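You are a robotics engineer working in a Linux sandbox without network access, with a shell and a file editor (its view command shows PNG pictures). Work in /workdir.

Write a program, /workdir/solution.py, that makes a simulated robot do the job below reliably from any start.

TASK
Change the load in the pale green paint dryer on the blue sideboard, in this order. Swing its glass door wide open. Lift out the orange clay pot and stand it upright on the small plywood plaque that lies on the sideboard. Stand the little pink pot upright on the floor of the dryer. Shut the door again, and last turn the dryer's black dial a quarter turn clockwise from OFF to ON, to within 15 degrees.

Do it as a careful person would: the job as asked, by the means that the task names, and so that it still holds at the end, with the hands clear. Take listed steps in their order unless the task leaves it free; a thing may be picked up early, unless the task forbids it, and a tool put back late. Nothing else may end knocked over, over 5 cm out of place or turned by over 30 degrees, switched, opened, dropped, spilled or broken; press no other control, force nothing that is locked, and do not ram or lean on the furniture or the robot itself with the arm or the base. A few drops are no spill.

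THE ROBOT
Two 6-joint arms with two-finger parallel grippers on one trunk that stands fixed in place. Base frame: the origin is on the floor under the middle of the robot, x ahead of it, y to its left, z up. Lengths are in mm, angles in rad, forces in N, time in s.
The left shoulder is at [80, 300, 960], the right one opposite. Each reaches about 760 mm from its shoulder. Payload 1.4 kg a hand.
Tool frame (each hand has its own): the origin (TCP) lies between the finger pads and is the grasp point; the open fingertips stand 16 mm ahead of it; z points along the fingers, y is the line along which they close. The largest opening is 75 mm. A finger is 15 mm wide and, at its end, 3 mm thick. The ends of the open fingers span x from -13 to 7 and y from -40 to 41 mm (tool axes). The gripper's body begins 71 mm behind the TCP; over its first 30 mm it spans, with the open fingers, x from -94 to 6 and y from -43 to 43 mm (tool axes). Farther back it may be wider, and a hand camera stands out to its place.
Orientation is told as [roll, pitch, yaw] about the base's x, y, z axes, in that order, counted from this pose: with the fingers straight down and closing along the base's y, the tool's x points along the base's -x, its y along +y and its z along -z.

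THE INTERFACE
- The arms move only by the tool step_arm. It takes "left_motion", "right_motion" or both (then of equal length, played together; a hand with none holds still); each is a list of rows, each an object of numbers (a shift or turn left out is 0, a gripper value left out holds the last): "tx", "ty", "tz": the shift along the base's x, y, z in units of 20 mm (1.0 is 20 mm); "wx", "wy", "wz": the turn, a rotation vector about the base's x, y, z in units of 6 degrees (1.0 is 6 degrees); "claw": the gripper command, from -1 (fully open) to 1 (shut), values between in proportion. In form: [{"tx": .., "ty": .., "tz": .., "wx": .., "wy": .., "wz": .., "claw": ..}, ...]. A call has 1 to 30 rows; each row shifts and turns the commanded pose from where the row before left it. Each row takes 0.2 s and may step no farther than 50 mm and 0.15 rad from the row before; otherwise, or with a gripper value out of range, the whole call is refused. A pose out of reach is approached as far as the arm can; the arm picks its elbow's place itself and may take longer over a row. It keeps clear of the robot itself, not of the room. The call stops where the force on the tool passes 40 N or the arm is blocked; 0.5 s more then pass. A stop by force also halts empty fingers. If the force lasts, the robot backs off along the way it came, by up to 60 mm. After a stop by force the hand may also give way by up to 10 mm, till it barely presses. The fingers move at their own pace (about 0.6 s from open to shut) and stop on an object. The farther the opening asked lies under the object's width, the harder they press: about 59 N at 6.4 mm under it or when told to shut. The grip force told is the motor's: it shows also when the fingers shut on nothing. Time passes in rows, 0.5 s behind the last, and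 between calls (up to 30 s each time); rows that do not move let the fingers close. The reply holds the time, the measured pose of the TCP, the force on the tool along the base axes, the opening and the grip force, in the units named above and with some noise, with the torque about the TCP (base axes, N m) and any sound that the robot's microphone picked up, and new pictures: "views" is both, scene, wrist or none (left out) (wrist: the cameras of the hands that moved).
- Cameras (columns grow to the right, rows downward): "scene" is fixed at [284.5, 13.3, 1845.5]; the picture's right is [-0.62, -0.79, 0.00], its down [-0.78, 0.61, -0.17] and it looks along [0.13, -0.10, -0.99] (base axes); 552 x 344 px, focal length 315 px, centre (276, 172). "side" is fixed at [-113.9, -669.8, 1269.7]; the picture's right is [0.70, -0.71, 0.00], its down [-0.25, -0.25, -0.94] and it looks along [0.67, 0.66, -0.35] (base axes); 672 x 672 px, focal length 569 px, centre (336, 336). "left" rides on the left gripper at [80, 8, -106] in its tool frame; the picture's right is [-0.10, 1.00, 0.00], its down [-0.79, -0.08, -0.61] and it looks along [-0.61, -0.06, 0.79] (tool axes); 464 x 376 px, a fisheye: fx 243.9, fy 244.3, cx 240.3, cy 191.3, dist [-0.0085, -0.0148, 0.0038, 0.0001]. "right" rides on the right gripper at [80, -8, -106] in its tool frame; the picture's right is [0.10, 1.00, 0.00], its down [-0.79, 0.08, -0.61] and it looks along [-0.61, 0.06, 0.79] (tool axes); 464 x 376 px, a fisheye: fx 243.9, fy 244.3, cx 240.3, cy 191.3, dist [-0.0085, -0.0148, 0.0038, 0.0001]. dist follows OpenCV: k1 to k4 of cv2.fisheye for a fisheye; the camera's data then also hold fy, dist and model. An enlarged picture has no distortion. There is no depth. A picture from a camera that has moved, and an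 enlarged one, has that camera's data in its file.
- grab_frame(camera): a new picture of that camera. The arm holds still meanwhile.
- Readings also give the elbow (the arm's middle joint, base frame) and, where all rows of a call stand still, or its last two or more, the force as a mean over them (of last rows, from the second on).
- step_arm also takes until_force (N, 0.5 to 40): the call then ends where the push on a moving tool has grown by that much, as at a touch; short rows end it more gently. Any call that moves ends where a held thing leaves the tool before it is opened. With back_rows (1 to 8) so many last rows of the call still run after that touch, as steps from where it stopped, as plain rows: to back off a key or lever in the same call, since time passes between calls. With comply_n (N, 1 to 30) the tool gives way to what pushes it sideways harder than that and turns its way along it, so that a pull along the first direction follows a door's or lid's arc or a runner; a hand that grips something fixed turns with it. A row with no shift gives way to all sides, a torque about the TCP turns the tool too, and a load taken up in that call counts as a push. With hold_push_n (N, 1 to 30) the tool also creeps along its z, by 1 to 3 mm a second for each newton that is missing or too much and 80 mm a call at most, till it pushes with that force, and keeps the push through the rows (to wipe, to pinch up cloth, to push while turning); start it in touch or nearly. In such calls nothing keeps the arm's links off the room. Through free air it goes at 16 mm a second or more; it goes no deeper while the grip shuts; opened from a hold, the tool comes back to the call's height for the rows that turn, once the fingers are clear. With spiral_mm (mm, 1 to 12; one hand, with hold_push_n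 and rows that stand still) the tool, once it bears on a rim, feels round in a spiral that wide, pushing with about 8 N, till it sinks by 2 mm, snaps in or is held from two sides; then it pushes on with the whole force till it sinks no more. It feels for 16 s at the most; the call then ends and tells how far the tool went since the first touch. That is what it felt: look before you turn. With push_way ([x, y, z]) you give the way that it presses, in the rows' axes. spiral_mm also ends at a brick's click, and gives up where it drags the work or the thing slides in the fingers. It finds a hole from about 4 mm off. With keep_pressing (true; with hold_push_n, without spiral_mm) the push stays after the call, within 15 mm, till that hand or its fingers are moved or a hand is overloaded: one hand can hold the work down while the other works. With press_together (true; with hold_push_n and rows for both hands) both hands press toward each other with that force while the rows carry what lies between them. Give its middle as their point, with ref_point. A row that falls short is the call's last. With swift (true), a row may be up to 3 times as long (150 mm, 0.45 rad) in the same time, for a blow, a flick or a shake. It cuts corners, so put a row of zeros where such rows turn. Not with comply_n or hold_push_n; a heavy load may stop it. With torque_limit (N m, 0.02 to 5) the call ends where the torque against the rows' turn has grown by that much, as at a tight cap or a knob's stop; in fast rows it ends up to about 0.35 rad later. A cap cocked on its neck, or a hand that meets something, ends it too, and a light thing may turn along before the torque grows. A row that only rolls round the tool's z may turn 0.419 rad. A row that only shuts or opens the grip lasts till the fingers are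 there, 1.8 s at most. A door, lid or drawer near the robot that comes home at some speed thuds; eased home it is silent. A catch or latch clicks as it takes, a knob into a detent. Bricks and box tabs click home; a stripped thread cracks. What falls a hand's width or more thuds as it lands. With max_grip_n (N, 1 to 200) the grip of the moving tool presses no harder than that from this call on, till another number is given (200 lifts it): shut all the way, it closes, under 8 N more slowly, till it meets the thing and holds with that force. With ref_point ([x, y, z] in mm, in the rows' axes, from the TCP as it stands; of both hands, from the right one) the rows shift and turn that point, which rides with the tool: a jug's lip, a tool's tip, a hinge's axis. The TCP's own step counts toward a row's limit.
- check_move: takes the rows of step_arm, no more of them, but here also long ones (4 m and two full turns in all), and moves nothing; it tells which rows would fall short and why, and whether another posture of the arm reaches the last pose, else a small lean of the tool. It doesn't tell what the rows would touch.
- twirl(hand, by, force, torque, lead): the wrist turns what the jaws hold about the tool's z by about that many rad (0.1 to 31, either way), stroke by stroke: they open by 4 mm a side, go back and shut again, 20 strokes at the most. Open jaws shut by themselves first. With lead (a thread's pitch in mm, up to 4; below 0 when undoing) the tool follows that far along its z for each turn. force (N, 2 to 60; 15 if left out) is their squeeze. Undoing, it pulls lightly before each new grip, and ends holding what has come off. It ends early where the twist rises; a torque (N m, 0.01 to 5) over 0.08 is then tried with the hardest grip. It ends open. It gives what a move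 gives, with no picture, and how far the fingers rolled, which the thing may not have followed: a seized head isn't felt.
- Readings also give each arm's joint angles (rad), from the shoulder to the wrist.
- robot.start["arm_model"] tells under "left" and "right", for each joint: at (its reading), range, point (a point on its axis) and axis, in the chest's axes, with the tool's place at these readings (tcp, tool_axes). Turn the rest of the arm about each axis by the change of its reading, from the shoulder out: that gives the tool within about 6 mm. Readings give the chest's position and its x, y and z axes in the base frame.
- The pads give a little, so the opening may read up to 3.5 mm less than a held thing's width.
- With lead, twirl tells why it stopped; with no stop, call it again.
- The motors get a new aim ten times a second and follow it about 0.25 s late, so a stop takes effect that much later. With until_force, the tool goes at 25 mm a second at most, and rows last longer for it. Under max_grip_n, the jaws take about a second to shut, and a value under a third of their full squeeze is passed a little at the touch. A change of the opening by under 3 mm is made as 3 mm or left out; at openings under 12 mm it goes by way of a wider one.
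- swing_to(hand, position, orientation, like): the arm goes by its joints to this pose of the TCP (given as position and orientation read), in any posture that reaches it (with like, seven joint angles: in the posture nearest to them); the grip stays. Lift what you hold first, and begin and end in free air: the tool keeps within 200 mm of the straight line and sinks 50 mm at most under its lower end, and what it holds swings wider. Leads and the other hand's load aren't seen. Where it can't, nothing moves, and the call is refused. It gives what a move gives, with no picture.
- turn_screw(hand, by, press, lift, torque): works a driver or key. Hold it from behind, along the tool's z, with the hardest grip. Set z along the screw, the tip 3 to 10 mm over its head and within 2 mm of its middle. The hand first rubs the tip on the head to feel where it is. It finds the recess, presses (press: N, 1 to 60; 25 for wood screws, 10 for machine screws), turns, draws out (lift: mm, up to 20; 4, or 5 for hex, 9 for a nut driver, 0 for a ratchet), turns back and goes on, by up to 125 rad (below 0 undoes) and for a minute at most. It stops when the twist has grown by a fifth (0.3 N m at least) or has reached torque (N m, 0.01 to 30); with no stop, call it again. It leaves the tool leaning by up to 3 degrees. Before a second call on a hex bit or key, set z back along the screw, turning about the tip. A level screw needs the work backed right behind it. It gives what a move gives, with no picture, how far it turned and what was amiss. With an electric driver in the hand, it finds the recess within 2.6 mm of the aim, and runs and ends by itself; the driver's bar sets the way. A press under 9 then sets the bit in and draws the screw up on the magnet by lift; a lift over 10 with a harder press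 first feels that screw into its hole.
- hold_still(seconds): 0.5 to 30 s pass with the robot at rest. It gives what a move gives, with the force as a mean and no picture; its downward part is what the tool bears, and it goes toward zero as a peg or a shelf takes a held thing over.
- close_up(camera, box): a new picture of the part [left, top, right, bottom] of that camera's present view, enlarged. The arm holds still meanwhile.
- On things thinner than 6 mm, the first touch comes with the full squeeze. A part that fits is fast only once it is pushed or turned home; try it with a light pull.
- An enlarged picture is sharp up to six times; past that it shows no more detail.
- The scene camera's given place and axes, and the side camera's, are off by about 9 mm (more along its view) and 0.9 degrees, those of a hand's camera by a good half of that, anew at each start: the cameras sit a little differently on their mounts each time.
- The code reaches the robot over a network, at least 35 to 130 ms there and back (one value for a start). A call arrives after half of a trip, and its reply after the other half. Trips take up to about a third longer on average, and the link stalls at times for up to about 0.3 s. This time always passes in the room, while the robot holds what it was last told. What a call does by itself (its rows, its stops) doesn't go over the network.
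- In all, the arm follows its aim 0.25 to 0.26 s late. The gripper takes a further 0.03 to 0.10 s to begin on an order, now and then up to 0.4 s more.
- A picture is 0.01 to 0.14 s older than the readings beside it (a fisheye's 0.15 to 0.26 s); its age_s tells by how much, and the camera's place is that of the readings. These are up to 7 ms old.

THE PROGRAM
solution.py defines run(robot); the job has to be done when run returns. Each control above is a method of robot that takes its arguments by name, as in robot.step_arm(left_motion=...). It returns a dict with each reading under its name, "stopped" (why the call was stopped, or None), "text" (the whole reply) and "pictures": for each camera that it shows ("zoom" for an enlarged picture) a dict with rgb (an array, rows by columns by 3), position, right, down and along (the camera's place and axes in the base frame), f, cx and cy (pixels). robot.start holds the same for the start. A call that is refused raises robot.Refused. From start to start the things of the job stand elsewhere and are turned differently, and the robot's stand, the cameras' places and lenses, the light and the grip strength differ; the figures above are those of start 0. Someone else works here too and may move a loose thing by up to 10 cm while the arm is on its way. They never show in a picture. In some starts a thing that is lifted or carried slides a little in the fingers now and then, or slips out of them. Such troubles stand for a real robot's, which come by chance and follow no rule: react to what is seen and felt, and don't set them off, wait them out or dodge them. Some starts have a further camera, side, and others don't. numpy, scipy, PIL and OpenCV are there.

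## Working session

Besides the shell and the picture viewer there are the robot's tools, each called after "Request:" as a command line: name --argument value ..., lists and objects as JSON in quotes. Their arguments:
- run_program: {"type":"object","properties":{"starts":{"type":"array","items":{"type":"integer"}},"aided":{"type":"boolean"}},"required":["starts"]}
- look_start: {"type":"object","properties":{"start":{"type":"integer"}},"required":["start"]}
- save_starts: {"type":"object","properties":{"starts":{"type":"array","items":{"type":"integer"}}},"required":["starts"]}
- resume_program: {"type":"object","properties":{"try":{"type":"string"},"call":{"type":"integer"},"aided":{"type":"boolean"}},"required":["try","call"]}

Start 0 reads:
time_s: 0.0
left_position: [306.2, 301.1, 1032.0]
left_orientation: [0.005, -0.002, -0.005]
left_contact_force: [0.3, -0.4, 1.1]
left_wrist_torque: [0.07, -0.02, 0.02]
left_grip_width: 74.9
left_grasp_force: 0.1
left_joint angles: [0.0, 0.084, 0.0, 1.531, 1.525, 1.576, -0.005]
left_elbow: [102.1, 300.1, 1223.0]
right_position: [276.5, -187.8, 1032.2]
right_orientation: [-0.004, -0.004, 0.004]
right_contact_force: [0.7, -0.6, -0.5]
right_wrist_torque: [0.02, -0.05, 0.02]
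right_grip_width: 74.9
right_grasp_force: 0.1
right_joint angles: [0.41, 0.058, 0.0, 1.557, 1.524, 1.574, 0.407]
right_elbow: [93.3, -286.1, 1223.9]
chest position: [0.1, -0.0, 960.1]
chest axes: [[1.0, 0.0004, 0.0], [-0.0004, 1.0, 0.0], [0.0, 0.0, 1.0]]
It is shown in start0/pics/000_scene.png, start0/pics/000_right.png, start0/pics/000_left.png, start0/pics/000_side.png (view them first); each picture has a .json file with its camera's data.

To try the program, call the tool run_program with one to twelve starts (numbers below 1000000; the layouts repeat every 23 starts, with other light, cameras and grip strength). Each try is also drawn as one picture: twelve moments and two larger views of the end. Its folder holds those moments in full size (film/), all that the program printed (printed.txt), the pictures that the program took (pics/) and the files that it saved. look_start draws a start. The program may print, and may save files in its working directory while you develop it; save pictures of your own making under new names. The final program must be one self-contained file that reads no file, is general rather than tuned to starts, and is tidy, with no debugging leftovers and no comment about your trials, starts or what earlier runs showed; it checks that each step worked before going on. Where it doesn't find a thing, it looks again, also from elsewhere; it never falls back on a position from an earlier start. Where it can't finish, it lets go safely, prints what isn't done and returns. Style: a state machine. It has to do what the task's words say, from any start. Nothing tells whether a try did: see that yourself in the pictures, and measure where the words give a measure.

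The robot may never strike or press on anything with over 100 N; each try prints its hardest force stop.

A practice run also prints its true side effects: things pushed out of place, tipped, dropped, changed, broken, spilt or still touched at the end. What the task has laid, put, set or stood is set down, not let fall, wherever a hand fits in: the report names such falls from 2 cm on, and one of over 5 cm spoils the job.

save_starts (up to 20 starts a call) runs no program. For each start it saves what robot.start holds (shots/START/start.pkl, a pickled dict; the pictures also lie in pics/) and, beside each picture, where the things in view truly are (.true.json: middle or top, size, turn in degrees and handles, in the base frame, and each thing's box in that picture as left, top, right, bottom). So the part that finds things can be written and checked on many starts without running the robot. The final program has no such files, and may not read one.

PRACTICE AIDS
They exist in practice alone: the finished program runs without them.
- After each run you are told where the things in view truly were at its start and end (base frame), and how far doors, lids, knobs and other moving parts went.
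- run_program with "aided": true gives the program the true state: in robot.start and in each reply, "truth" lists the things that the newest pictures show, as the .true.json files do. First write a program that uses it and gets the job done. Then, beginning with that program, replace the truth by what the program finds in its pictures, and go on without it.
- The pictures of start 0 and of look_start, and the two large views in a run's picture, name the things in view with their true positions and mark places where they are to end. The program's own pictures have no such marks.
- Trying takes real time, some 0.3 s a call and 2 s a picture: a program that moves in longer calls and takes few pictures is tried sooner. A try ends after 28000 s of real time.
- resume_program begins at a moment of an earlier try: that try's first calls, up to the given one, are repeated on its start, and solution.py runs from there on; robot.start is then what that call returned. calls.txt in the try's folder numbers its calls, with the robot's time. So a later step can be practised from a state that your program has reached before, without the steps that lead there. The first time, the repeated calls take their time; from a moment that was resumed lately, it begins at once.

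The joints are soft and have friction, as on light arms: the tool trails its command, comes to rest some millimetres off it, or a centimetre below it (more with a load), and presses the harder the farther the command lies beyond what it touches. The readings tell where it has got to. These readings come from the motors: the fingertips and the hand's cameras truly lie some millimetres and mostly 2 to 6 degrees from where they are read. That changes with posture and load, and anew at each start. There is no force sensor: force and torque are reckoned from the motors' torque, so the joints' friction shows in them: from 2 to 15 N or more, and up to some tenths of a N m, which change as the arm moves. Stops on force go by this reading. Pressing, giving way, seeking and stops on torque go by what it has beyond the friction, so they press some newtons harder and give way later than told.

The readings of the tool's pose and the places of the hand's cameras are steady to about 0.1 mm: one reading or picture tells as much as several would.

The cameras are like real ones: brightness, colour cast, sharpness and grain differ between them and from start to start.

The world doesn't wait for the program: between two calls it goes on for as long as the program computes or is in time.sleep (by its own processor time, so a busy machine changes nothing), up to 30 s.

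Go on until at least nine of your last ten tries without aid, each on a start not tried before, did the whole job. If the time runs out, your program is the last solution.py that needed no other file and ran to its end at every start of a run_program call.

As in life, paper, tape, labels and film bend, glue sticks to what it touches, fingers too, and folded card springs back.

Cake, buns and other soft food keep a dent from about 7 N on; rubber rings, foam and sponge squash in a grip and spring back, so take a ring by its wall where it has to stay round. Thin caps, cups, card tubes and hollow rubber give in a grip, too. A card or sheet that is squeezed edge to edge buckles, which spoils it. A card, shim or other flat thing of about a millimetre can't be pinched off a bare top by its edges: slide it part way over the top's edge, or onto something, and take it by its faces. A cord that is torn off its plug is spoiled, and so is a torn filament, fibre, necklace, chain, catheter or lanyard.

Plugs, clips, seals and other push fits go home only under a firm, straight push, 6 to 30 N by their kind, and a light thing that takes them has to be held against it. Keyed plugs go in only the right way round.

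```bash
cd /workdir; ls -laR . | head -50; cat start0/pics/*.json; nproc; free -g; python3 -V; pip list 2>/dev/null | head -60
```

```text
.:
total 16
drwxr-xr-x  4 agent agent 4096 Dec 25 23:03 .
drwxr-xr-x 22 root  root  4096 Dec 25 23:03 ..
drwxr-xr-x  2 agent agent 4096 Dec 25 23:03 pics
drwxr-xr-x  3 agent agent 4096 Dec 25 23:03 start0

./pics:
total 8
drwxr-xr-x 2 agent agent 4096 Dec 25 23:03 .
drwxr-xr-x 4 agent agent 4096 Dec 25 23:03 ..

./start0:
total 12
drwxr-xr-x 3 agent agent 4096 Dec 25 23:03 .
drwxr-xr-x 4 agent agent 4096 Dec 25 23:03 ..
drwxr-xr-x 2 agent agent 4096 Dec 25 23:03 pics

./start0/pics:
total 1280
drwxr-xr-x 2 agent agent   4096 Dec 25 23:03 .
drwxr-xr-x 3 agent agent   4096 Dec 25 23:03 ..
-rw-r--r-- 1 agent agent    274 Jan  1  1970 000_left.json
-rw-r--r-- 1 agent agent 206228 Jan  1  1970 000_left.png
-rw-r--r-- 1 agent agent    274 Jan  1  1970 000_right.json
-rw-r--r-- 1 agent agent 213493 Jan  1  1970 000_right.png
-rw-r--r-- 1 agent agent    195 Jan  1  1970 000_scene.json
-rw-r--r-- 1 agent agent 269790 Jan  1  1970 000_scene.png
-rw-r--r-- 1 agent agent    198 Jan  1  1970 000_side.json
-rw-r--r-- 1 agent agent 586987 Jan  1  1970 000_side.png
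{"position": [226.2, 308.7, 1137.8], "right": [0.1035, 0.9947, 0.0029], "down": [0.7854, -0.0835, 0.6133], "along": [0.6102, -0.0612, -0.7899], "f": 243.9, "cx": 240.3, "cy": 191.3, "fy": 244.3, "dist": [-0.0085, -0.0148, 0.0038, 0.0001], "model": "fisheye", "age_s": 0.199}{"position": [195.4, -195.5, 1139.1], "right": [-0.1009, 0.9948, -0.005], "down": [0.7844, 0.0827, 0.6148], "along": [0.6121, 0.0581, -0.7887], "f": 243.9, "cx": 240.3, "cy": 191.3, "fy": 244.3, "dist": [-0.0085, -0.0148, 0.0038, 0.0001], "model": "fisheye", "age_s": 0.236}{"position": [284.5, 13.3, 1845.5], "right": [-0.6163, -0.7875, 0.0], "down": [-0.7765, 0.6077, -0.1667], "along": [0.1312, -0.1027, -0.986], "f": 315.1, "cx": 276.0, "cy": 172.0, "age_s": 0.079}{"position": [-113.9, -669.8, 1269.7], "right": [0.7019, -0.7123, 0.0], "down": [-0.2514, -0.2477, -0.9357], "along": [0.6665, 0.6567, -0.3529], "f": 569.4, "cx": 336.0, "cy": 336.0, "age_s": 0.128}2
               total        used        free      shared  buff/cache   available
Mem:               3           0           3           0           0           3
Swap:              0           0           0
Python 3.13.15
```

View /workdir/start0/pics/000_scene.png

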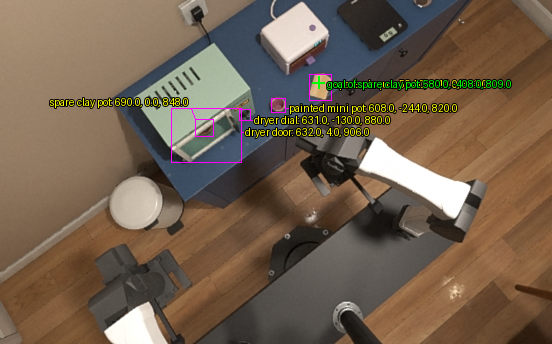

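View /workdir/start0/pics/000_side.png

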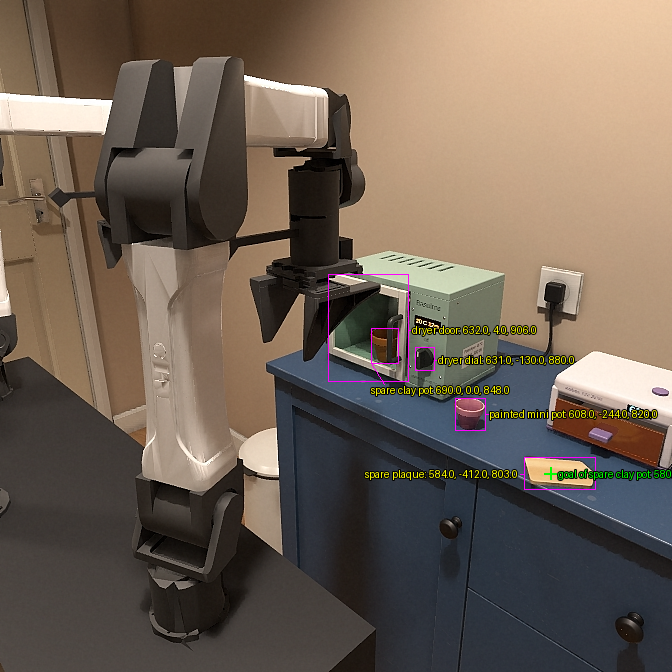

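View /workdir/start0/pics/000_left.png

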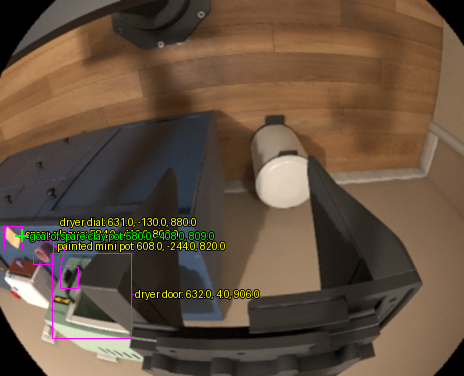

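View /workdir/start0/pics/000_right.png

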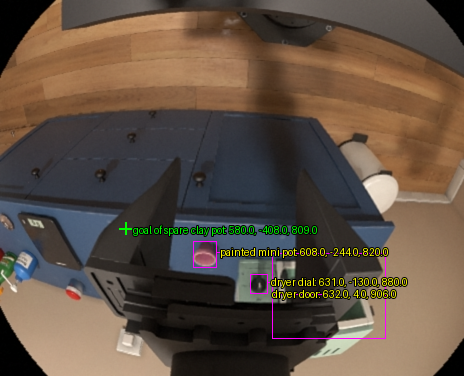

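Request:
save_starts --starts '[0,1,2,3,4,5,6,7,8,9,10,11]'

```text
shots/0: start.pkl, pics/000_scene.true.json, pics/000_right.true.json, pics/000_left.true.json, pics/000_side.true.json
shots/1: start.pkl, pics/000_scene.true.json, pics/000_right.true.json, pics/000_left.true.json, pics/000_side.true.json
shots/2: start.pkl, pics/000_scene.true.json, pics/000_right.true.json, pics/000_left.true.json, pics/000_side.true.json
shots/3: start.pkl, pics/000_scene.true.json, pics/000_right.true.json, pics/000_left.true.json, pics/000_side.true.json
shots/4: start.pkl, pics/000_scene.true.json, pics/000_right.true.json, pics/000_left.true.json, pics/000_side.true.json
shots/5: start.pkl, pics/000_scene.true.json, pics/000_right.true.json, pics/000_left.true.json, pics/000_side.true.json
shots/6: start.pkl, pics/000_scene.true.json, pics/000_right.true.json, pics/000_left.true.json, pics/000_side.true.json
shots/7: start.pkl, pics/000_scene.true.json, pics/000_right.true.json, pics/000_left.true.json, pics/000_side.true.json
shots/8: start.pkl, pics/000_scene.true.json, pics/000_right.true.json, pics/000_left.true.json, pics/000_side.true.json
shots/9: start.pkl, pics/000_scene.true.json, pics/000_right.true.json, pics/000_left.true.json, pics/000_side.true.json
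shots/10: start.pkl, pics/000_scene.true.json, pics/000_right.true.json, pics/000_left.true.json, pics/000_side.true.json
shots/11: start.pkl, pics/000_scene.true.json, pics/000_right.true.json, pics/000_left.true.json, pics/000_side.true.json
```

```bash
cd /workdir; ls -R shots/0; cat shots/0/pics/000_scene.true.json; echo; cat shots/1/pics/000_scene.true.json; python3 -c "
import pickle,pprint,numpy as np
d=pickle.load(open('shots/0/start.pkl','rb'))
for k,v in d.items():
    if k=='pictures':
        for c,p in v.items(): print(c,{a:(b.shape if a=='rgb' else b) for a,b in p.items()})
    else: print(k, v)
"; python3 -c "import cv2,scipy,numpy,PIL;print(cv2.__version__,scipy.__version__,numpy.__version__)"; python3 -c "import matplotlib"
```

```text
shots/0:
pics
start.pkl

shots/0/pics:
000_left.json
000_left.png
000_left.true.json
000_right.json
000_right.png
000_right.true.json
000_scene.json
000_scene.png
000_scene.true.json
000_side.json
000_side.png
000_side.true.json
{"time_s": 0.0, "things": [{"name": "dryer door", "centre": [632.0, 4.0, 906.0], "handles": [[600.0, -80.0, 905.0]], "moves": "turns", "axis": [0.0, 0.0, -1.0], "pivot": [634.0, 111.0, 900.0], "now": 0.0, "shut_open": [0.0, 110.0], "box": [171, 108, 241, 162]}, {"name": "spare clay pot", "centre": [690.0, 0.0, 848.0], "size": [66.0, 66.0, 56.0], "yaw": 90.0, "tilt": 0, "foot_top_z": [820.0, 876.0], "box": [195, 119, 213, 136]}, {"name": "spare plaque", "centre": [584.0, -412.0, 803.0], "size": [92.0, 60.0, 6.0], "yaw": -54.0, "tilt": 0, "foot_top_z": [800.0, 806.0], "box": [309, 74, 331, 100]}, {"name": "painted mini pot", "centre": [608.0, -244.0, 820.0], "size": [47.0, 47.0, 40.0], "yaw": 17.0, "tilt": 0, "foot_top_z": [800.0, 840.0], "box": [271, 98, 285, 112]}, {"name": "dryer dial", "centre":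 [631.0, -130.0, 880.0], "handles": [[624.0, -130.0, 880.0]], "moves": "turns", "axis": [1.0, 0.0, 0.0], "pivot": [640.0, -130.0, 880.0], "now": 0.0, "shut_open": [0.0, 90.0], "box": [239, 109, 250, 120]}]}
{"time_s": 0.0, "things": [{"name": "dryer door", "centre": [582.0, 104.0, 906.0], "handles": [[550.0, 20.0, 905.0]], "moves": "turns", "axis": [0.0, 0.0, -1.0], "pivot": [584.0, 211.0, 900.0], "now": 0.0, "shut_open": [0.0, 110.0], "box": [236, 76, 308, 141]}, {"name": "spare clay pot", "centre": [640.0, 100.0, 848.0], "size": [66.0, 66.0, 56.0], "yaw": 90.0, "tilt": 0, "foot_top_z": [820.0, 876.0], "box": [273, 94, 294, 111]}, {"name": "spare plaque", "centre": [549.0, -364.0, 803.0], "size": [92.0, 60.0, 6.0], "yaw": 60.0, "tilt": 0, "foot_top_z": [800.0, 806.0], "box": [400, 195, 434, 231]}, {"name": "painted mini pot", "centre": [583.0, -175.0, 820.0], "size": [47.0, 47.0, 40.0], "yaw": -158.0, "tilt": 0, "foot_top_z": [800.0, 840.0], "box": [354, 157, 372, 175]}, {"name": "paint dryer", "top": [660.0, 105.0, 820.0], "size": [170.0, 124.0], "yaw": 90.0}, {"name": "dryer dial", "centre": [581.0, -30.0, 880.0], "handles": [[574.0, -30.0, 880.0]], "moves": "turns", "axis": [1.0, 0.0, 0.0], "pivot": [590.0, -30.0, 880.0], "now": 0.0, "shut_open": [0.0, 90.0], "box": [312, 131, 325, 144]}]}stopped None
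text time_s: 0.0
left_position: [306.2, 301.1, 1032.0]
left_orientation: [0.005, -0.002, -0.005]
left_contact_force: [0.3, -0.4, 1.1]
left_wrist_torque: [0.07, -0.02, 0.02]
left_grip_width: 74.9
left_grasp_force: 0.1
left_joint angles: [0.0, 0.084, 0.0, 1.531, 1.525, 1.576, -0.005]
left_elbow: [102.1, 300.1, 1223.0]
right_position: [276.5, -187.8, 1032.2]
right_orientation: [-0.004, -0.004, 0.004]
right_contact_force: [0.7, -0.6, -0.5]
right_wrist_torque: [0.02, -0.05, 0.02]
right_grip_width: 74.9
right_grasp_force: 0.1
right_joint angles: [0.41, 0.058, 0.0, 1.557, 1.524, 1.574, 0.407]
right_elbow: [93.3, -286.1, 1223.9]
chest position: [0.1, -0.0, 960.1]
chest axes: [[1.0, 0.0004, 0.0], [-0.0004, 1.0, 0.0], [0.0, 0.0, 1.0]]
time_s 0.0
left_position [306.2, 301.1, 1032.0]
left_orientation [0.005, -0.002, -0.005]
left_contact_force [0.3, -0.4, 1.1]
left_wrist_torque [0.07, -0.02, 0.02]
left_grip_width 74.9
left_grasp_force 0.1
left_joint angles [0.0, 0.084, 0.0, 1.531, 1.525, 1.576, -0.005]
left_elbow [102.1, 300.1, 1223.0]
right_position [276.5, -187.8, 1032.2]
right_orientation [-0.004, -0.004, 0.004]
right_contact_force [0.7, -0.6, -0.5]
right_wrist_torque [0.02, -0.05, 0.02]
right_grip_width 74.9
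right_grasp_force 0.1
right_joint angles [0.41, 0.058, 0.0, 1.557, 1.524, 1.574, 0.407]
right_elbow [93.3, -286.1, 1223.9]
chest position [0.1, -0.0, 960.1]
chest axes [[1.0, 0.0004, 0.0], [-0.0004, 1.0, 0.0], [0.0, 0.0, 1.0]]
scene {'position': array([ 284.5,   13.3, 1845.5]), 'right': array([-0.6163, -0.7875,  0.    ]), 'down': array([-0.7765,  0.6077, -0.1667]), 'along': array([ 0.1312, -0.1027, -0.986 ]), 'f': 315.1, 'cx': 276.0, 'cy': 172.0, 'age_s': 0.079, 'rgb': (344, 552, 3)}
right {'position': array([ 195.4, -195.5, 1139.1]), 'right': array([-0.1009,  0.9948, -0.005 ]), 'down': array([0.7844, 0.0827, 0.6148]), 'along': array([ 0.6121,  0.0581, -0.7887]), 'f': 243.9, 'cx': 240.3, 'cy': 191.3, 'fy': 244.3, 'dist': array([-0.0085, -0.0148,  0.0038,  0.0001]), 'model': 'fisheye', 'age_s': 0.236, 'rgb': (376, 464, 3)}
left {'position': array([ 226.2,  308.7, 1137.8]), 'right': array([0.1035, 0.9947, 0.0029]), 'down': array([ 0.7854, -0.0835,  0.6133]), 'along': array([ 0.6102, -0.0612, -0.7899]), 'f': 243.9, 'cx': 240.3, 'cy': 191.3, 'fy': 244.3, 'dist': array([-0.0085, -0.0148,  0.0038,  0.0001]), 'model': 'fisheye', 'age_s': 0.199, 'rgb': (376, 464, 3)}
side {'position': array([-113.9, -669.8, 1269.7]), 'right': array([ 0.7019, -0.7123,  0.    ]), 'down': array([-0.2514, -0.2477, -0.9357]), 'along': array([ 0.6665,  0.6567, -0.3529]), 'f': 569.4, 'cx': 336.0, 'cy': 336.0, 'age_s': 0.128, 'rgb': (672, 672, 3)}
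arm_model {'left': {'at': [0.00017, 0.08447, 0.0, 1.5303, 1.52489, 1.57551, -0.00576], 'range': [[-2.58309, 3.01942], [-1.53589, 2.05949], [0.0, 0.0], [0.03491, 3.05433], [-1.53589, 1.53589], [0.03491, 3.10669], [-2.05949, 2.05949]], 'point': [[60.0, 300.0, -40.9], [80.0, 300.0, 0.0], [80.0, 300.0, 0.0], [102.3, 300.0, 263.1], [349.7, 299.9, 312.2], [389.3, 299.9, 238.3], [349.9, 300.1, 202.9]], 'axis': [[0.0, 0.0, -1.0], [0.0002, 1.0, 0.0], [0.0, 0.0, 0.0], [0.0002, 1.0, 0.0], [0.0002, 1.0, 0.0], [1.0, -0.0002, 0.002], [-0.002, -0.0048, 1.0]], 'slides': [False, False, False, False, False, False, False], 'tcp': [306.1, 301.0, 71.9], 'tool_axes': [[-1.0, 0.006, -0.002], [0.006, 1.0, 0.0048], [0.002, 0.0048, -1.0]]}, 'right': {'at': [0.40945, 0.05812, 0.0, 1.55701, 1.5235, 1.57499, 0.40579], 'range': [[-2.58309, 3.01942], [-1.53589, 2.05949], [0.0, 0.0], [0.03491, 3.05433], [-1.53589, 1.53589], [0.03491, 3.10669], [-2.05949, 2.05949]], 'point': [[60.0, -300.0, -40.9], [78.3, -292.0, 0.0], [78.3, -292.0, 0.0], [92.4, -285.9, 263.6], [319.4, -187.4, 312.6], [355.8, -171.6, 238.7], [319.8, -187.5, 203.3]], 'axis': [[0.0, 0.0, 1.0], [-0.398, 0.9174, 0.0], [0.0, 0.0, 0.0], [-0.398, 0.9174, 0.0], [-0.398, 0.9174, 0.0], [-0.9174, -0.398, -0.0029], [0.0043, -0.0027, -1.0]], 'slides': [False, False, False, False, False, False, False], 'tcp': [276.3, -188.0, 72.1], 'tool_axes': [[-1.0, -0.0035, -0.0043], [-0.0035, 1.0, -0.0027], [0.0043, -0.0027, -1.0]]}}
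4.12.0 1.16.1 2.3.5Traceback (most recent call last):
  File "<string>", line 1, in <module>
    import matplotlib
ModuleNotFoundError: No module named 'matplotlib'
```

Request:
save_starts --starts '[12,13,14,15,16,17,18,19,20,21,22]'

```text
shots/12: start.pkl, pics/000_scene.true.json, pics/000_right.true.json, pics/000_left.true.json, pics/000_side.true.json
shots/13: start.pkl, pics/000_scene.true.json, pics/000_right.true.json, pics/000_left.true.json, pics/000_side.true.json
shots/14: start.pkl, pics/000_scene.true.json, pics/000_right.true.json, pics/000_left.true.json, pics/000_side.true.json
shots/15: start.pkl, pics/000_scene.true.json, pics/000_right.true.json, pics/000_left.true.json, pics/000_side.true.json
shots/16: start.pkl, pics/000_scene.true.json, pics/000_right.true.json, pics/000_left.true.json, pics/000_side.true.json
shots/17: start.pkl, pics/000_scene.true.json, pics/000_right.true.json, pics/000_left.true.json, pics/000_side.true.json
shots/18: start.pkl, pics/000_scene.true.json, pics/000_right.true.json, pics/000_left.true.json, pics/000_side.true.json
shots/19: start.pkl, pics/000_scene.true.json, pics/000_right.true.json, pics/000_left.true.json, pics/000_side.true.json
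shots/20: start.pkl, pics/000_scene.true.json, pics/000_right.true.json, pics/000_left.true.json, pics/000_side.true.json
shots/21: start.pkl, pics/000_scene.true.json, pics/000_right.true.json, pics/000_left.true.json, pics/000_side.true.json
shots/22: start.pkl, pics/000_scene.true.json, pics/000_right.true.json, pics/000_left.true.json, pics/000_side.true.json
```

```bash
cd /workdir; mkdir -p dev; cat > dev/lay.py <<'E'
import json,glob,pickle,numpy as np
for s in range(23):
    T={}
    for f in glob.glob(f'shots/{s}/pics/*.true.json'):
        for t in json.load(open(f))['things']: T[t['name']]=t
    d=pickle.load(open(f'shots/{s}/start.pkl','rb'))
    dr=T['dryer door']; 
    print(s,list(d['pictures']),'piv',dr['pivot'],'h',dr['handles'][0],'dial',T['dryer dial']['pivot'],T['dryer dial']['axis'])
    print('    clay',T.get('spare clay pot',{}).get('centre'),T.get('spare clay pot',{}).get('size'),'pink',T['painted mini pot']['centre'],T['painted mini pot']['size'],'plq',T['spare plaque']['centre'],T['spare plaque']['yaw'],T['spare plaque']['size'], [k for k in T if k not in('dryer door','dryer dial','spare clay pot','painted mini pot','spare plaque')])
    print('    L',d['left_position'],'R',d['right_position'],'chest',d['chest position'],d['chest axes'][0],'scene',d['pictures']['scene']['position'],d['pictures']['scene']['f'],d['pictures']['scene']['rgb'].shape)
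E
python3 dev/lay.py
python3 - <<'E'
import cv2,numpy as np
ims=[cv2.imread(f'/workdir/shots/{s}/pics/000_scene.png') for s in range(23)]
print([i.shape for i in ims])
ims=[cv2.resize(i,(552,344)) for i in ims]+[np.zeros((344,552,3),np.uint8)]
for k in range(2):
    cv2.imwrite(f'/workdir/dev/m{k}.png',np.vstack([np.hstack(ims[k*12+r*3:k*12+r*3+3]) for r in range(4)]))
E
```

```text
0 ['scene', 'right', 'left', 'side'] piv [634.0, 111.0, 900.0] h [600.0, -80.0, 905.0] dial [640.0, -130.0, 880.0] [1.0, 0.0, 0.0]
    clay [690.0, 0.0, 848.0] [66.0, 66.0, 56.0] pink [608.0, -244.0, 820.0] [47.0, 47.0, 40.0] plq [584.0, -412.0, 803.0] -54.0 [92.0, 60.0, 6.0] []
    L [306.2, 301.1, 1032.0] R [276.5, -187.8, 1032.2] chest [0.1, -0.0, 960.1] [1.0, 0.0004, 0.0] scene [ 284.5   13.3 1845.5] 315.1 (344, 552, 3)
1 ['scene', 'right', 'left', 'side'] piv [584.0, 211.0, 900.0] h [550.0, 20.0, 905.0] dial [590.0, -30.0, 880.0] [1.0, 0.0, 0.0]
    clay [640.0, 100.0, 848.0] [66.0, 66.0, 56.0] pink [583.0, -175.0, 820.0] [47.0, 47.0, 40.0] plq [549.0, -364.0, 803.0] 60.0 [92.0, 60.0, 6.0] ['paint dryer']
    L [260.8, 461.8, 1030.8] R [242.8, -123.0, 1032.4] chest [0.2, 0.1, 960.0] [1.0, 0.0, 0.0] scene [ 261.7  -58.7 1908. ] 404.8 (344, 552, 3)
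2 ['scene', 'right', 'left', 'side'] piv [634.0, 211.0, 900.0] h [600.0, 20.0, 905.0] dial [640.0, -30.0, 880.0] [1.0, 0.0, 0.0]
    clay [690.0, 100.0, 848.0] [66.0, 66.0, 56.0] pink [715.0, -142.0, 820.0] [47.0, 47.0, 40.0] plq [592.0, -402.0, 803.0] 117.0 [92.0, 60.0, 6.0] ['paint dryer', 'lamp tray', 'lamp start key', 'UV resin lamp', 'kitchen scale tare button', 'top sideboard drawer', 'kitchen scale']
    L [294.5, 155.8, 1031.4] R [397.6, -301.7, 884.8] chest [-0.1, -0.1, 960.0] [1.0, 0.0, 0.0] scene [ 144.9   25.  2203.8] 472.6 (344, 552, 3)
3 ['scene', 'right', 'left', 'side'] piv [634.0, 111.0, 900.0] h [600.0, -80.0, 905.0] dial [640.0, -130.0, 880.0] [1.0, 0.0, 0.0]
    clay [690.0, 0.0, 848.0] [66.0, 66.0, 56.0] pink [628.0, -282.0, 820.0] [47.0, 47.0, 40.0] plq [584.0, -489.0, 803.0] 13.0 [92.0, 60.0, 6.0] []
    L [305.9, 298.6, 1031.4] R [306.7, -247.6, 1032.2] chest [0.1, -0.1, 960.0] [1.0, 0.0, 0.0] scene [ 270.4 -149.9 1872.4] 442.5 (344, 552, 3)
4 ['scene', 'right', 'left', 'side'] piv [634.0, 111.0, 900.0] h [600.0, -80.0, 905.0] dial [640.0, -130.0, 880.0] [1.0, 0.0, 0.0]
    clay [690.0, 0.0, 848.0] [66.0, 66.0, 56.0] pink [617.0, -229.0, 820.0] [47.0, 47.0, 40.0] plq [617.0, -436.0, 803.0] 60.0 [92.0, 60.0, 6.0] ['paint dryer']
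    L [306.4, 300.5, 1033.5] R [245.8, -121.8, 1035.1] chest [-0.0, -0.1, 960.1] [1.0, 0.0004, 0.0] scene [ 164.4   50.2 1822. ] 353.5 (344, 552, 3)
5 ['scene', 'right', 'left', 'side'] piv [634.0, 161.0, 900.0] h [600.0, -30.0, 905.0] dial [640.0, -80.0, 880.0] [1.0, 0.0, 0.0]
    clay [690.0, 50.0, 848.0] [66.0, 66.0, 56.0] pink [731.0, -181.0, 820.0] [47.0, 47.0, 40.0] plq [608.0, -329.0, 803.0] 101.0 [92.0, 60.0, 6.0] ['paint dryer']
    L [305.6, 300.3, 1032.2] R [248.9, -112.9, 1032.5] chest [0.1, -0.1, 960.1] [1.0, 0.0, 0.0] scene [  15.5 -796.1 1801.4] 472.6 (344, 552, 3)
6 ['scene', 'right', 'left', 'side'] piv [634.0, 161.0, 900.0] h [600.0, -30.0, 905.0] dial [640.0, -80.0, 880.0] [1.0, 0.0, 0.0]
    clay [690.0, 50.0, 848.0] [66.0, 66.0, 56.0] pink [675.0, -198.0, 820.0] [47.0, 47.0, 40.0] plq [617.0, -381.0, 803.0] -38.0 [92.0, 60.0, 6.0] ['paint dryer']
    L [304.9, 299.6, 1031.1] R [292.4, -158.4, 1030.8] chest [-0.0, 0.0, 959.9] [1.0, 0.0, 0.0] scene [1.7060e+02 1.4000e+00 2.1801e+03] 472.6 (344, 552, 3)
7 ['scene', 'right', 'left', 'side'] piv [634.0, 161.0, 900.0] h [600.0, -30.0, 905.0] dial [640.0, -80.0, 880.0] [1.0, 0.0, 0.0]
    clay [690.0, 50.0, 848.0] [66.0, 66.0, 56.0] pink [572.0, -230.0, 820.0] [47.0, 47.0, 40.0] plq [574.0, -340.0, 803.0] 102.0 [92.0, 60.0, 6.0] ['paint dryer']
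    L [252.2, 107.9, 1031.8] R [252.5, -105.5, 1031.9] chest [-0.1, 0.1, 959.9] [1.0, 0.0, 0.0] scene [ 103.3 -961.6 1747.2] 472.6 (344, 552, 3)
8 ['scene', 'right', 'left', 'side'] piv [634.0, 161.0, 900.0] h [600.0, -30.0, 905.0] dial [640.0, -80.0, 880.0] [1.0, 0.0, 0.0]
    clay [690.0, 50.0, 848.0] [66.0, 66.0, 56.0] pink [677.0, -195.0, 820.0] [47.0, 47.0, 40.0] plq [573.0, -440.0, 803.0] 9.0 [92.0, 60.0, 6.0] []
    L [314.1, 299.8, 1030.9] R [283.5, -174.0, 1031.9] chest [0.0, 0.1, 960.1] [1.0, 0.0004, 0.0] scene [-153.7 -843.2 1744.5] 472.6 (344, 552, 3)
9 ['scene', 'right', 'left', 'side'] piv [584.0, 211.0, 900.0] h [550.0, 20.0, 905.0] dial [590.0, -30.0, 880.0] [1.0, 0.0, 0.0]
    clay [640.0, 100.0, 848.0] [66.0, 66.0, 56.0] pink [523.0, -161.0, 820.0] [47.0, 47.0, 40.0] plq [526.0, -357.0, 803.0] -160.0 [92.0, 60.0, 6.0] []
    L [260.1, 463.3, 1027.0] R [255.4, -98.1, 1030.9] chest [0.1, 0.2, 960.2] [1.0, 0.0, 0.0] scene [ 123.3  385.9 2177.6] 472.6 (344, 552, 3)
10 ['scene', 'right', 'left', 'side'] piv [634.0, 161.0, 900.0] h [600.0, -30.0, 905.0] dial [640.0, -80.0, 880.0] [1.0, 0.0, 0.0]
    clay [690.0, 50.0, 848.0] [66.0, 66.0, 56.0] pink [573.0, -229.0, 820.0] [47.0, 47.0, 40.0] plq [604.0, -323.0, 803.0] 76.0 [92.0, 60.0, 6.0] ['paint dryer']
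    L [305.8, 300.1, 1030.5] R [251.6, -107.2, 1031.8] chest [0.0, 0.1, 960.1] [1.0, 0.0, 0.0] scene [ 209.   117.8 1782.9] 324.7 (344, 552, 3)
11 ['scene', 'right', 'left', 'side'] piv [584.0, 211.0, 900.0] h [550.0, 20.0, 905.0] dial [590.0, -30.0, 880.0] [1.0, 0.0, 0.0]
    clay [640.0, 100.0, 848.0] [66.0, 66.0, 56.0] pink [615.0, -117.0, 820.0] [47.0, 47.0, 40.0] plq [527.0, -233.0, 803.0] -165.0 [92.0, 60.0, 6.0] ['paint dryer']
    L [254.2, 469.8, 1030.6] R [253.6, -97.8, 1031.1] chest [-0.0, -0.0, 960.0] [1.0, 0.0, 0.0] scene [ 203.6  241.  1818.9] 352.6 (344, 552, 3)
12 ['scene', 'right', 'left', 'side'] piv [584.0, 161.0, 900.0] h [550.0, -30.0, 905.0] dial [590.0, -80.0, 880.0] [1.0, 0.0, 0.0]
    clay [640.0, 50.0, 848.0] [66.0, 66.0, 56.0] pink [526.0, -148.0, 820.0] [47.0, 47.0, 40.0] plq [562.0, -375.0, 803.0] -23.0 [92.0, 60.0, 6.0] ['paint dryer']
    L [273.5, 448.4, 1030.5] R [285.9, -170.4, 1032.1] chest [0.0, 0.1, 960.1] [1.0, 0.0, 0.0] scene [ 225.1   34.6 1906.5] 334.6 (344, 552, 3)
13 ['scene', 'right', 'left', 'side'] piv [634.0, 161.0, 900.0] h [600.0, -30.0, 905.0] dial [640.0, -80.0, 880.0] [1.0, 0.0, 0.0]
    clay [690.0, 50.0, 848.0] [66.0, 66.0, 56.0] pink [633.0, -193.0, 820.0] [47.0, 47.0, 40.0] plq [596.0, -474.0, 803.0] -34.0 [92.0, 60.0, 6.0] ['paint dryer']
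    L [276.2, 444.9, 1029.6] R [246.6, -122.9, 1034.7] chest [0.0, 0.0, 960.2] [1.0, 0.0004, 0.0] scene [ 304.3  -82.9 1948.2] 414.6 (344, 552, 3)
14 ['scene', 'right', 'left', 'side'] piv [634.0, 161.0, 900.0] h [600.0, -30.0, 905.0] dial [640.0, -80.0, 880.0] [1.0, 0.0, 0.0]
    clay [690.0, 50.0, 848.0] [66.0, 66.0, 56.0] pink [573.0, -289.0, 820.0] [47.0, 47.0, 40.0] plq [577.0, -400.0, 803.0] -117.0 [92.0, 60.0, 6.0] ['paint dryer']
    L [251.8, 108.1, 1031.6] R [249.6, -114.8, 1033.1] chest [0.0, -0.2, 959.9] [1.0, 0.0004, 0.0] scene [ 311.8  206.7 1822.9] 291.3 (344, 552, 3)
15 ['scene', 'right', 'left', 'side'] piv [584.0, 211.0, 900.0] h [550.0, 20.0, 905.0] dial [590.0, -30.0, 880.0] [1.0, 0.0, 0.0]
    clay [640.0, 100.0, 848.0] [66.0, 66.0, 56.0] pink [512.0, -110.0, 820.0] [47.0, 47.0, 40.0] plq [557.0, -249.0, 803.0] 13.0 [92.0, 60.0, 6.0] ['paint dryer', 'lamp tray', 'lamp start key', 'UV resin lamp', 'top sideboard drawer', 'kitchen scale', 'kitchen scale tare button']
    L [287.4, 167.4, 1032.0] R [398.3, -299.7, 884.5] chest [-0.0, 0.1, 960.0] [1.0, 0.0, 0.0] scene [ -59.3  646.2 1220.5] 472.6 (344, 552, 3)
16 ['scene', 'right', 'left', 'side'] piv [634.0, 161.0, 900.0] h [600.0, -30.0, 905.0] dial [640.0, -80.0, 880.0] [1.0, 0.0, 0.0]
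    clay [690.0, 50.0, 848.0] [66.0, 66.0, 56.0] pink [583.0, -117.0, 820.0] [47.0, 47.0, 40.0] plq [602.0, -412.0, 803.0] -19.0 [92.0, 60.0, 6.0] ['paint dryer']
    L [272.4, 449.5, 1028.5] R [247.1, -121.4, 1035.0] chest [0.2, 0.1, 960.0] [1.0, 0.0004, 0.0] scene [ -88.6  639.5 1960.1] 467.3 (344, 552, 3)
17 ['scene', 'right', 'left', 'side'] piv [634.0, 111.0, 900.0] h [600.0, -80.0, 905.0] dial [640.0, -130.0, 880.0] [1.0, 0.0, 0.0]
    clay [690.0, 0.0, 848.0] [66.0, 66.0, 56.0] pink [626.0, -272.0, 820.0] [47.0, 47.0, 40.0] plq [598.0, -441.0, 803.0] 41.0 [92.0, 60.0, 6.0] []
    L [303.1, 300.4, 1030.3] R [314.6, -236.2, 1031.3] chest [-0.1, 0.0, 959.9] [1.0, 0.0, 0.0] scene [  79.4 -803.6 1938.4] 472.6 (344, 552, 3)
18 ['scene', 'right', 'left', 'side'] piv [634.0, 161.0, 900.0] h [600.0, -30.0, 905.0] dial [640.0, -80.0, 880.0] [1.0, 0.0, 0.0]
    clay [690.0, 50.0, 848.0] [66.0, 66.0, 56.0] pink [634.0, -231.0, 820.0] [47.0, 47.0, 40.0] plq [601.0, -326.0, 803.0] 167.0 [92.0, 60.0, 6.0] []
    L [305.6, 299.9, 1030.1] R [292.2, -159.0, 1031.0] chest [-0.1, -0.2, 959.9] [1.0, 0.0, 0.0] scene [ 313.1 -155.1 1813.7] 389.4 (344, 552, 3)
19 ['scene', 'right', 'left', 'side'] piv [634.0, 111.0, 900.0] h [600.0, -80.0, 905.0] dial [640.0, -130.0, 880.0] [1.0, 0.0, 0.0]
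    clay [690.0, 0.0, 848.0] [66.0, 66.0, 56.0] pink [656.0, -275.0, 820.0] [47.0, 47.0, 40.0] plq [563.0, -497.0, 803.0] -96.0 [92.0, 60.0, 6.0] []
    L [306.8, 299.8, 1032.3] R [308.4, -245.8, 1032.1] chest [0.0, 0.0, 959.9] [1.0, 0.0, 0.0] scene [ 227.6  -76.1 2219. ] 472.6 (344, 552, 3)
20 ['scene', 'right', 'left', 'side'] piv [634.0, 211.0, 900.0] h [600.0, 20.0, 905.0] dial [640.0, -30.0, 880.0] [1.0, 0.0, 0.0]
    clay [690.0, 100.0, 848.0] [66.0, 66.0, 56.0] pink [568.0, -30.0, 820.0] [47.0, 47.0, 40.0] plq [586.0, -194.0, 803.0] 101.0 [92.0, 60.0, 6.0] []
    L [248.8, 471.6, 1030.3] R [251.5, -106.1, 1031.4] chest [0.2, -0.0, 960.1] [1.0, 0.0, 0.0] scene [ 284.2  -15.1 1817.5] 394.8 (344, 552, 3)
21 ['scene', 'right', 'left', 'side'] piv [634.0, 161.0, 900.0] h [600.0, -30.0, 905.0] dial [640.0, -80.0, 880.0] [1.0, 0.0, 0.0]
    clay [690.0, 50.0, 848.0] [66.0, 66.0, 56.0] pink [562.0, -118.0, 820.0] [47.0, 47.0, 40.0] plq [605.0, -452.0, 803.0] -39.0 [92.0, 60.0, 6.0] ['paint dryer']
    L [306.1, 299.8, 1031.5] R [283.5, -173.5, 1031.8] chest [-0.3, -0.1, 960.1] [1.0, 0.0, 0.0] scene [ 243.    88.7 1844.8] 294.4 (344, 552, 3)
22 ['scene', 'right', 'left', 'side'] piv [634.0, 111.0, 900.0] h [600.0, -80.0, 905.0] dial [640.0, -130.0, 880.0] [1.0, 0.0, 0.0]
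    clay [690.0, 0.0, 848.0] [66.0, 66.0, 56.0] pink [684.0, -268.0, 820.0] [47.0, 47.0, 40.0] plq [579.0, -425.0, 803.0] 43.0 [92.0, 60.0, 6.0] ['paint dryer']
    L [305.5, 300.1, 1031.3] R [279.2, -178.4, 1031.8] chest [0.1, -0.1, 959.9] [1.0, 0.0004, 0.0] scene [ 232.3 -802.4 1968.8] 472.6 (344, 552, 3)
[(344, 552, 3), (344, 552, 3), (344, 552, 3), (344, 552, 3), (344, 552, 3), (344, 552, 3), (344, 552, 3), (344, 552, 3), (344, 552, 3), (344, 552, 3), (344, 552, 3), (344, 552, 3), (344, 552, 3), (344, 552, 3), (344, 552, 3), (344, 552, 3), (344, 552, 3), (344, 552, 3), (344, 552, 3), (344, 552, 3), (344, 552, 3), (344, 552, 3), (344, 552, 3)]
```

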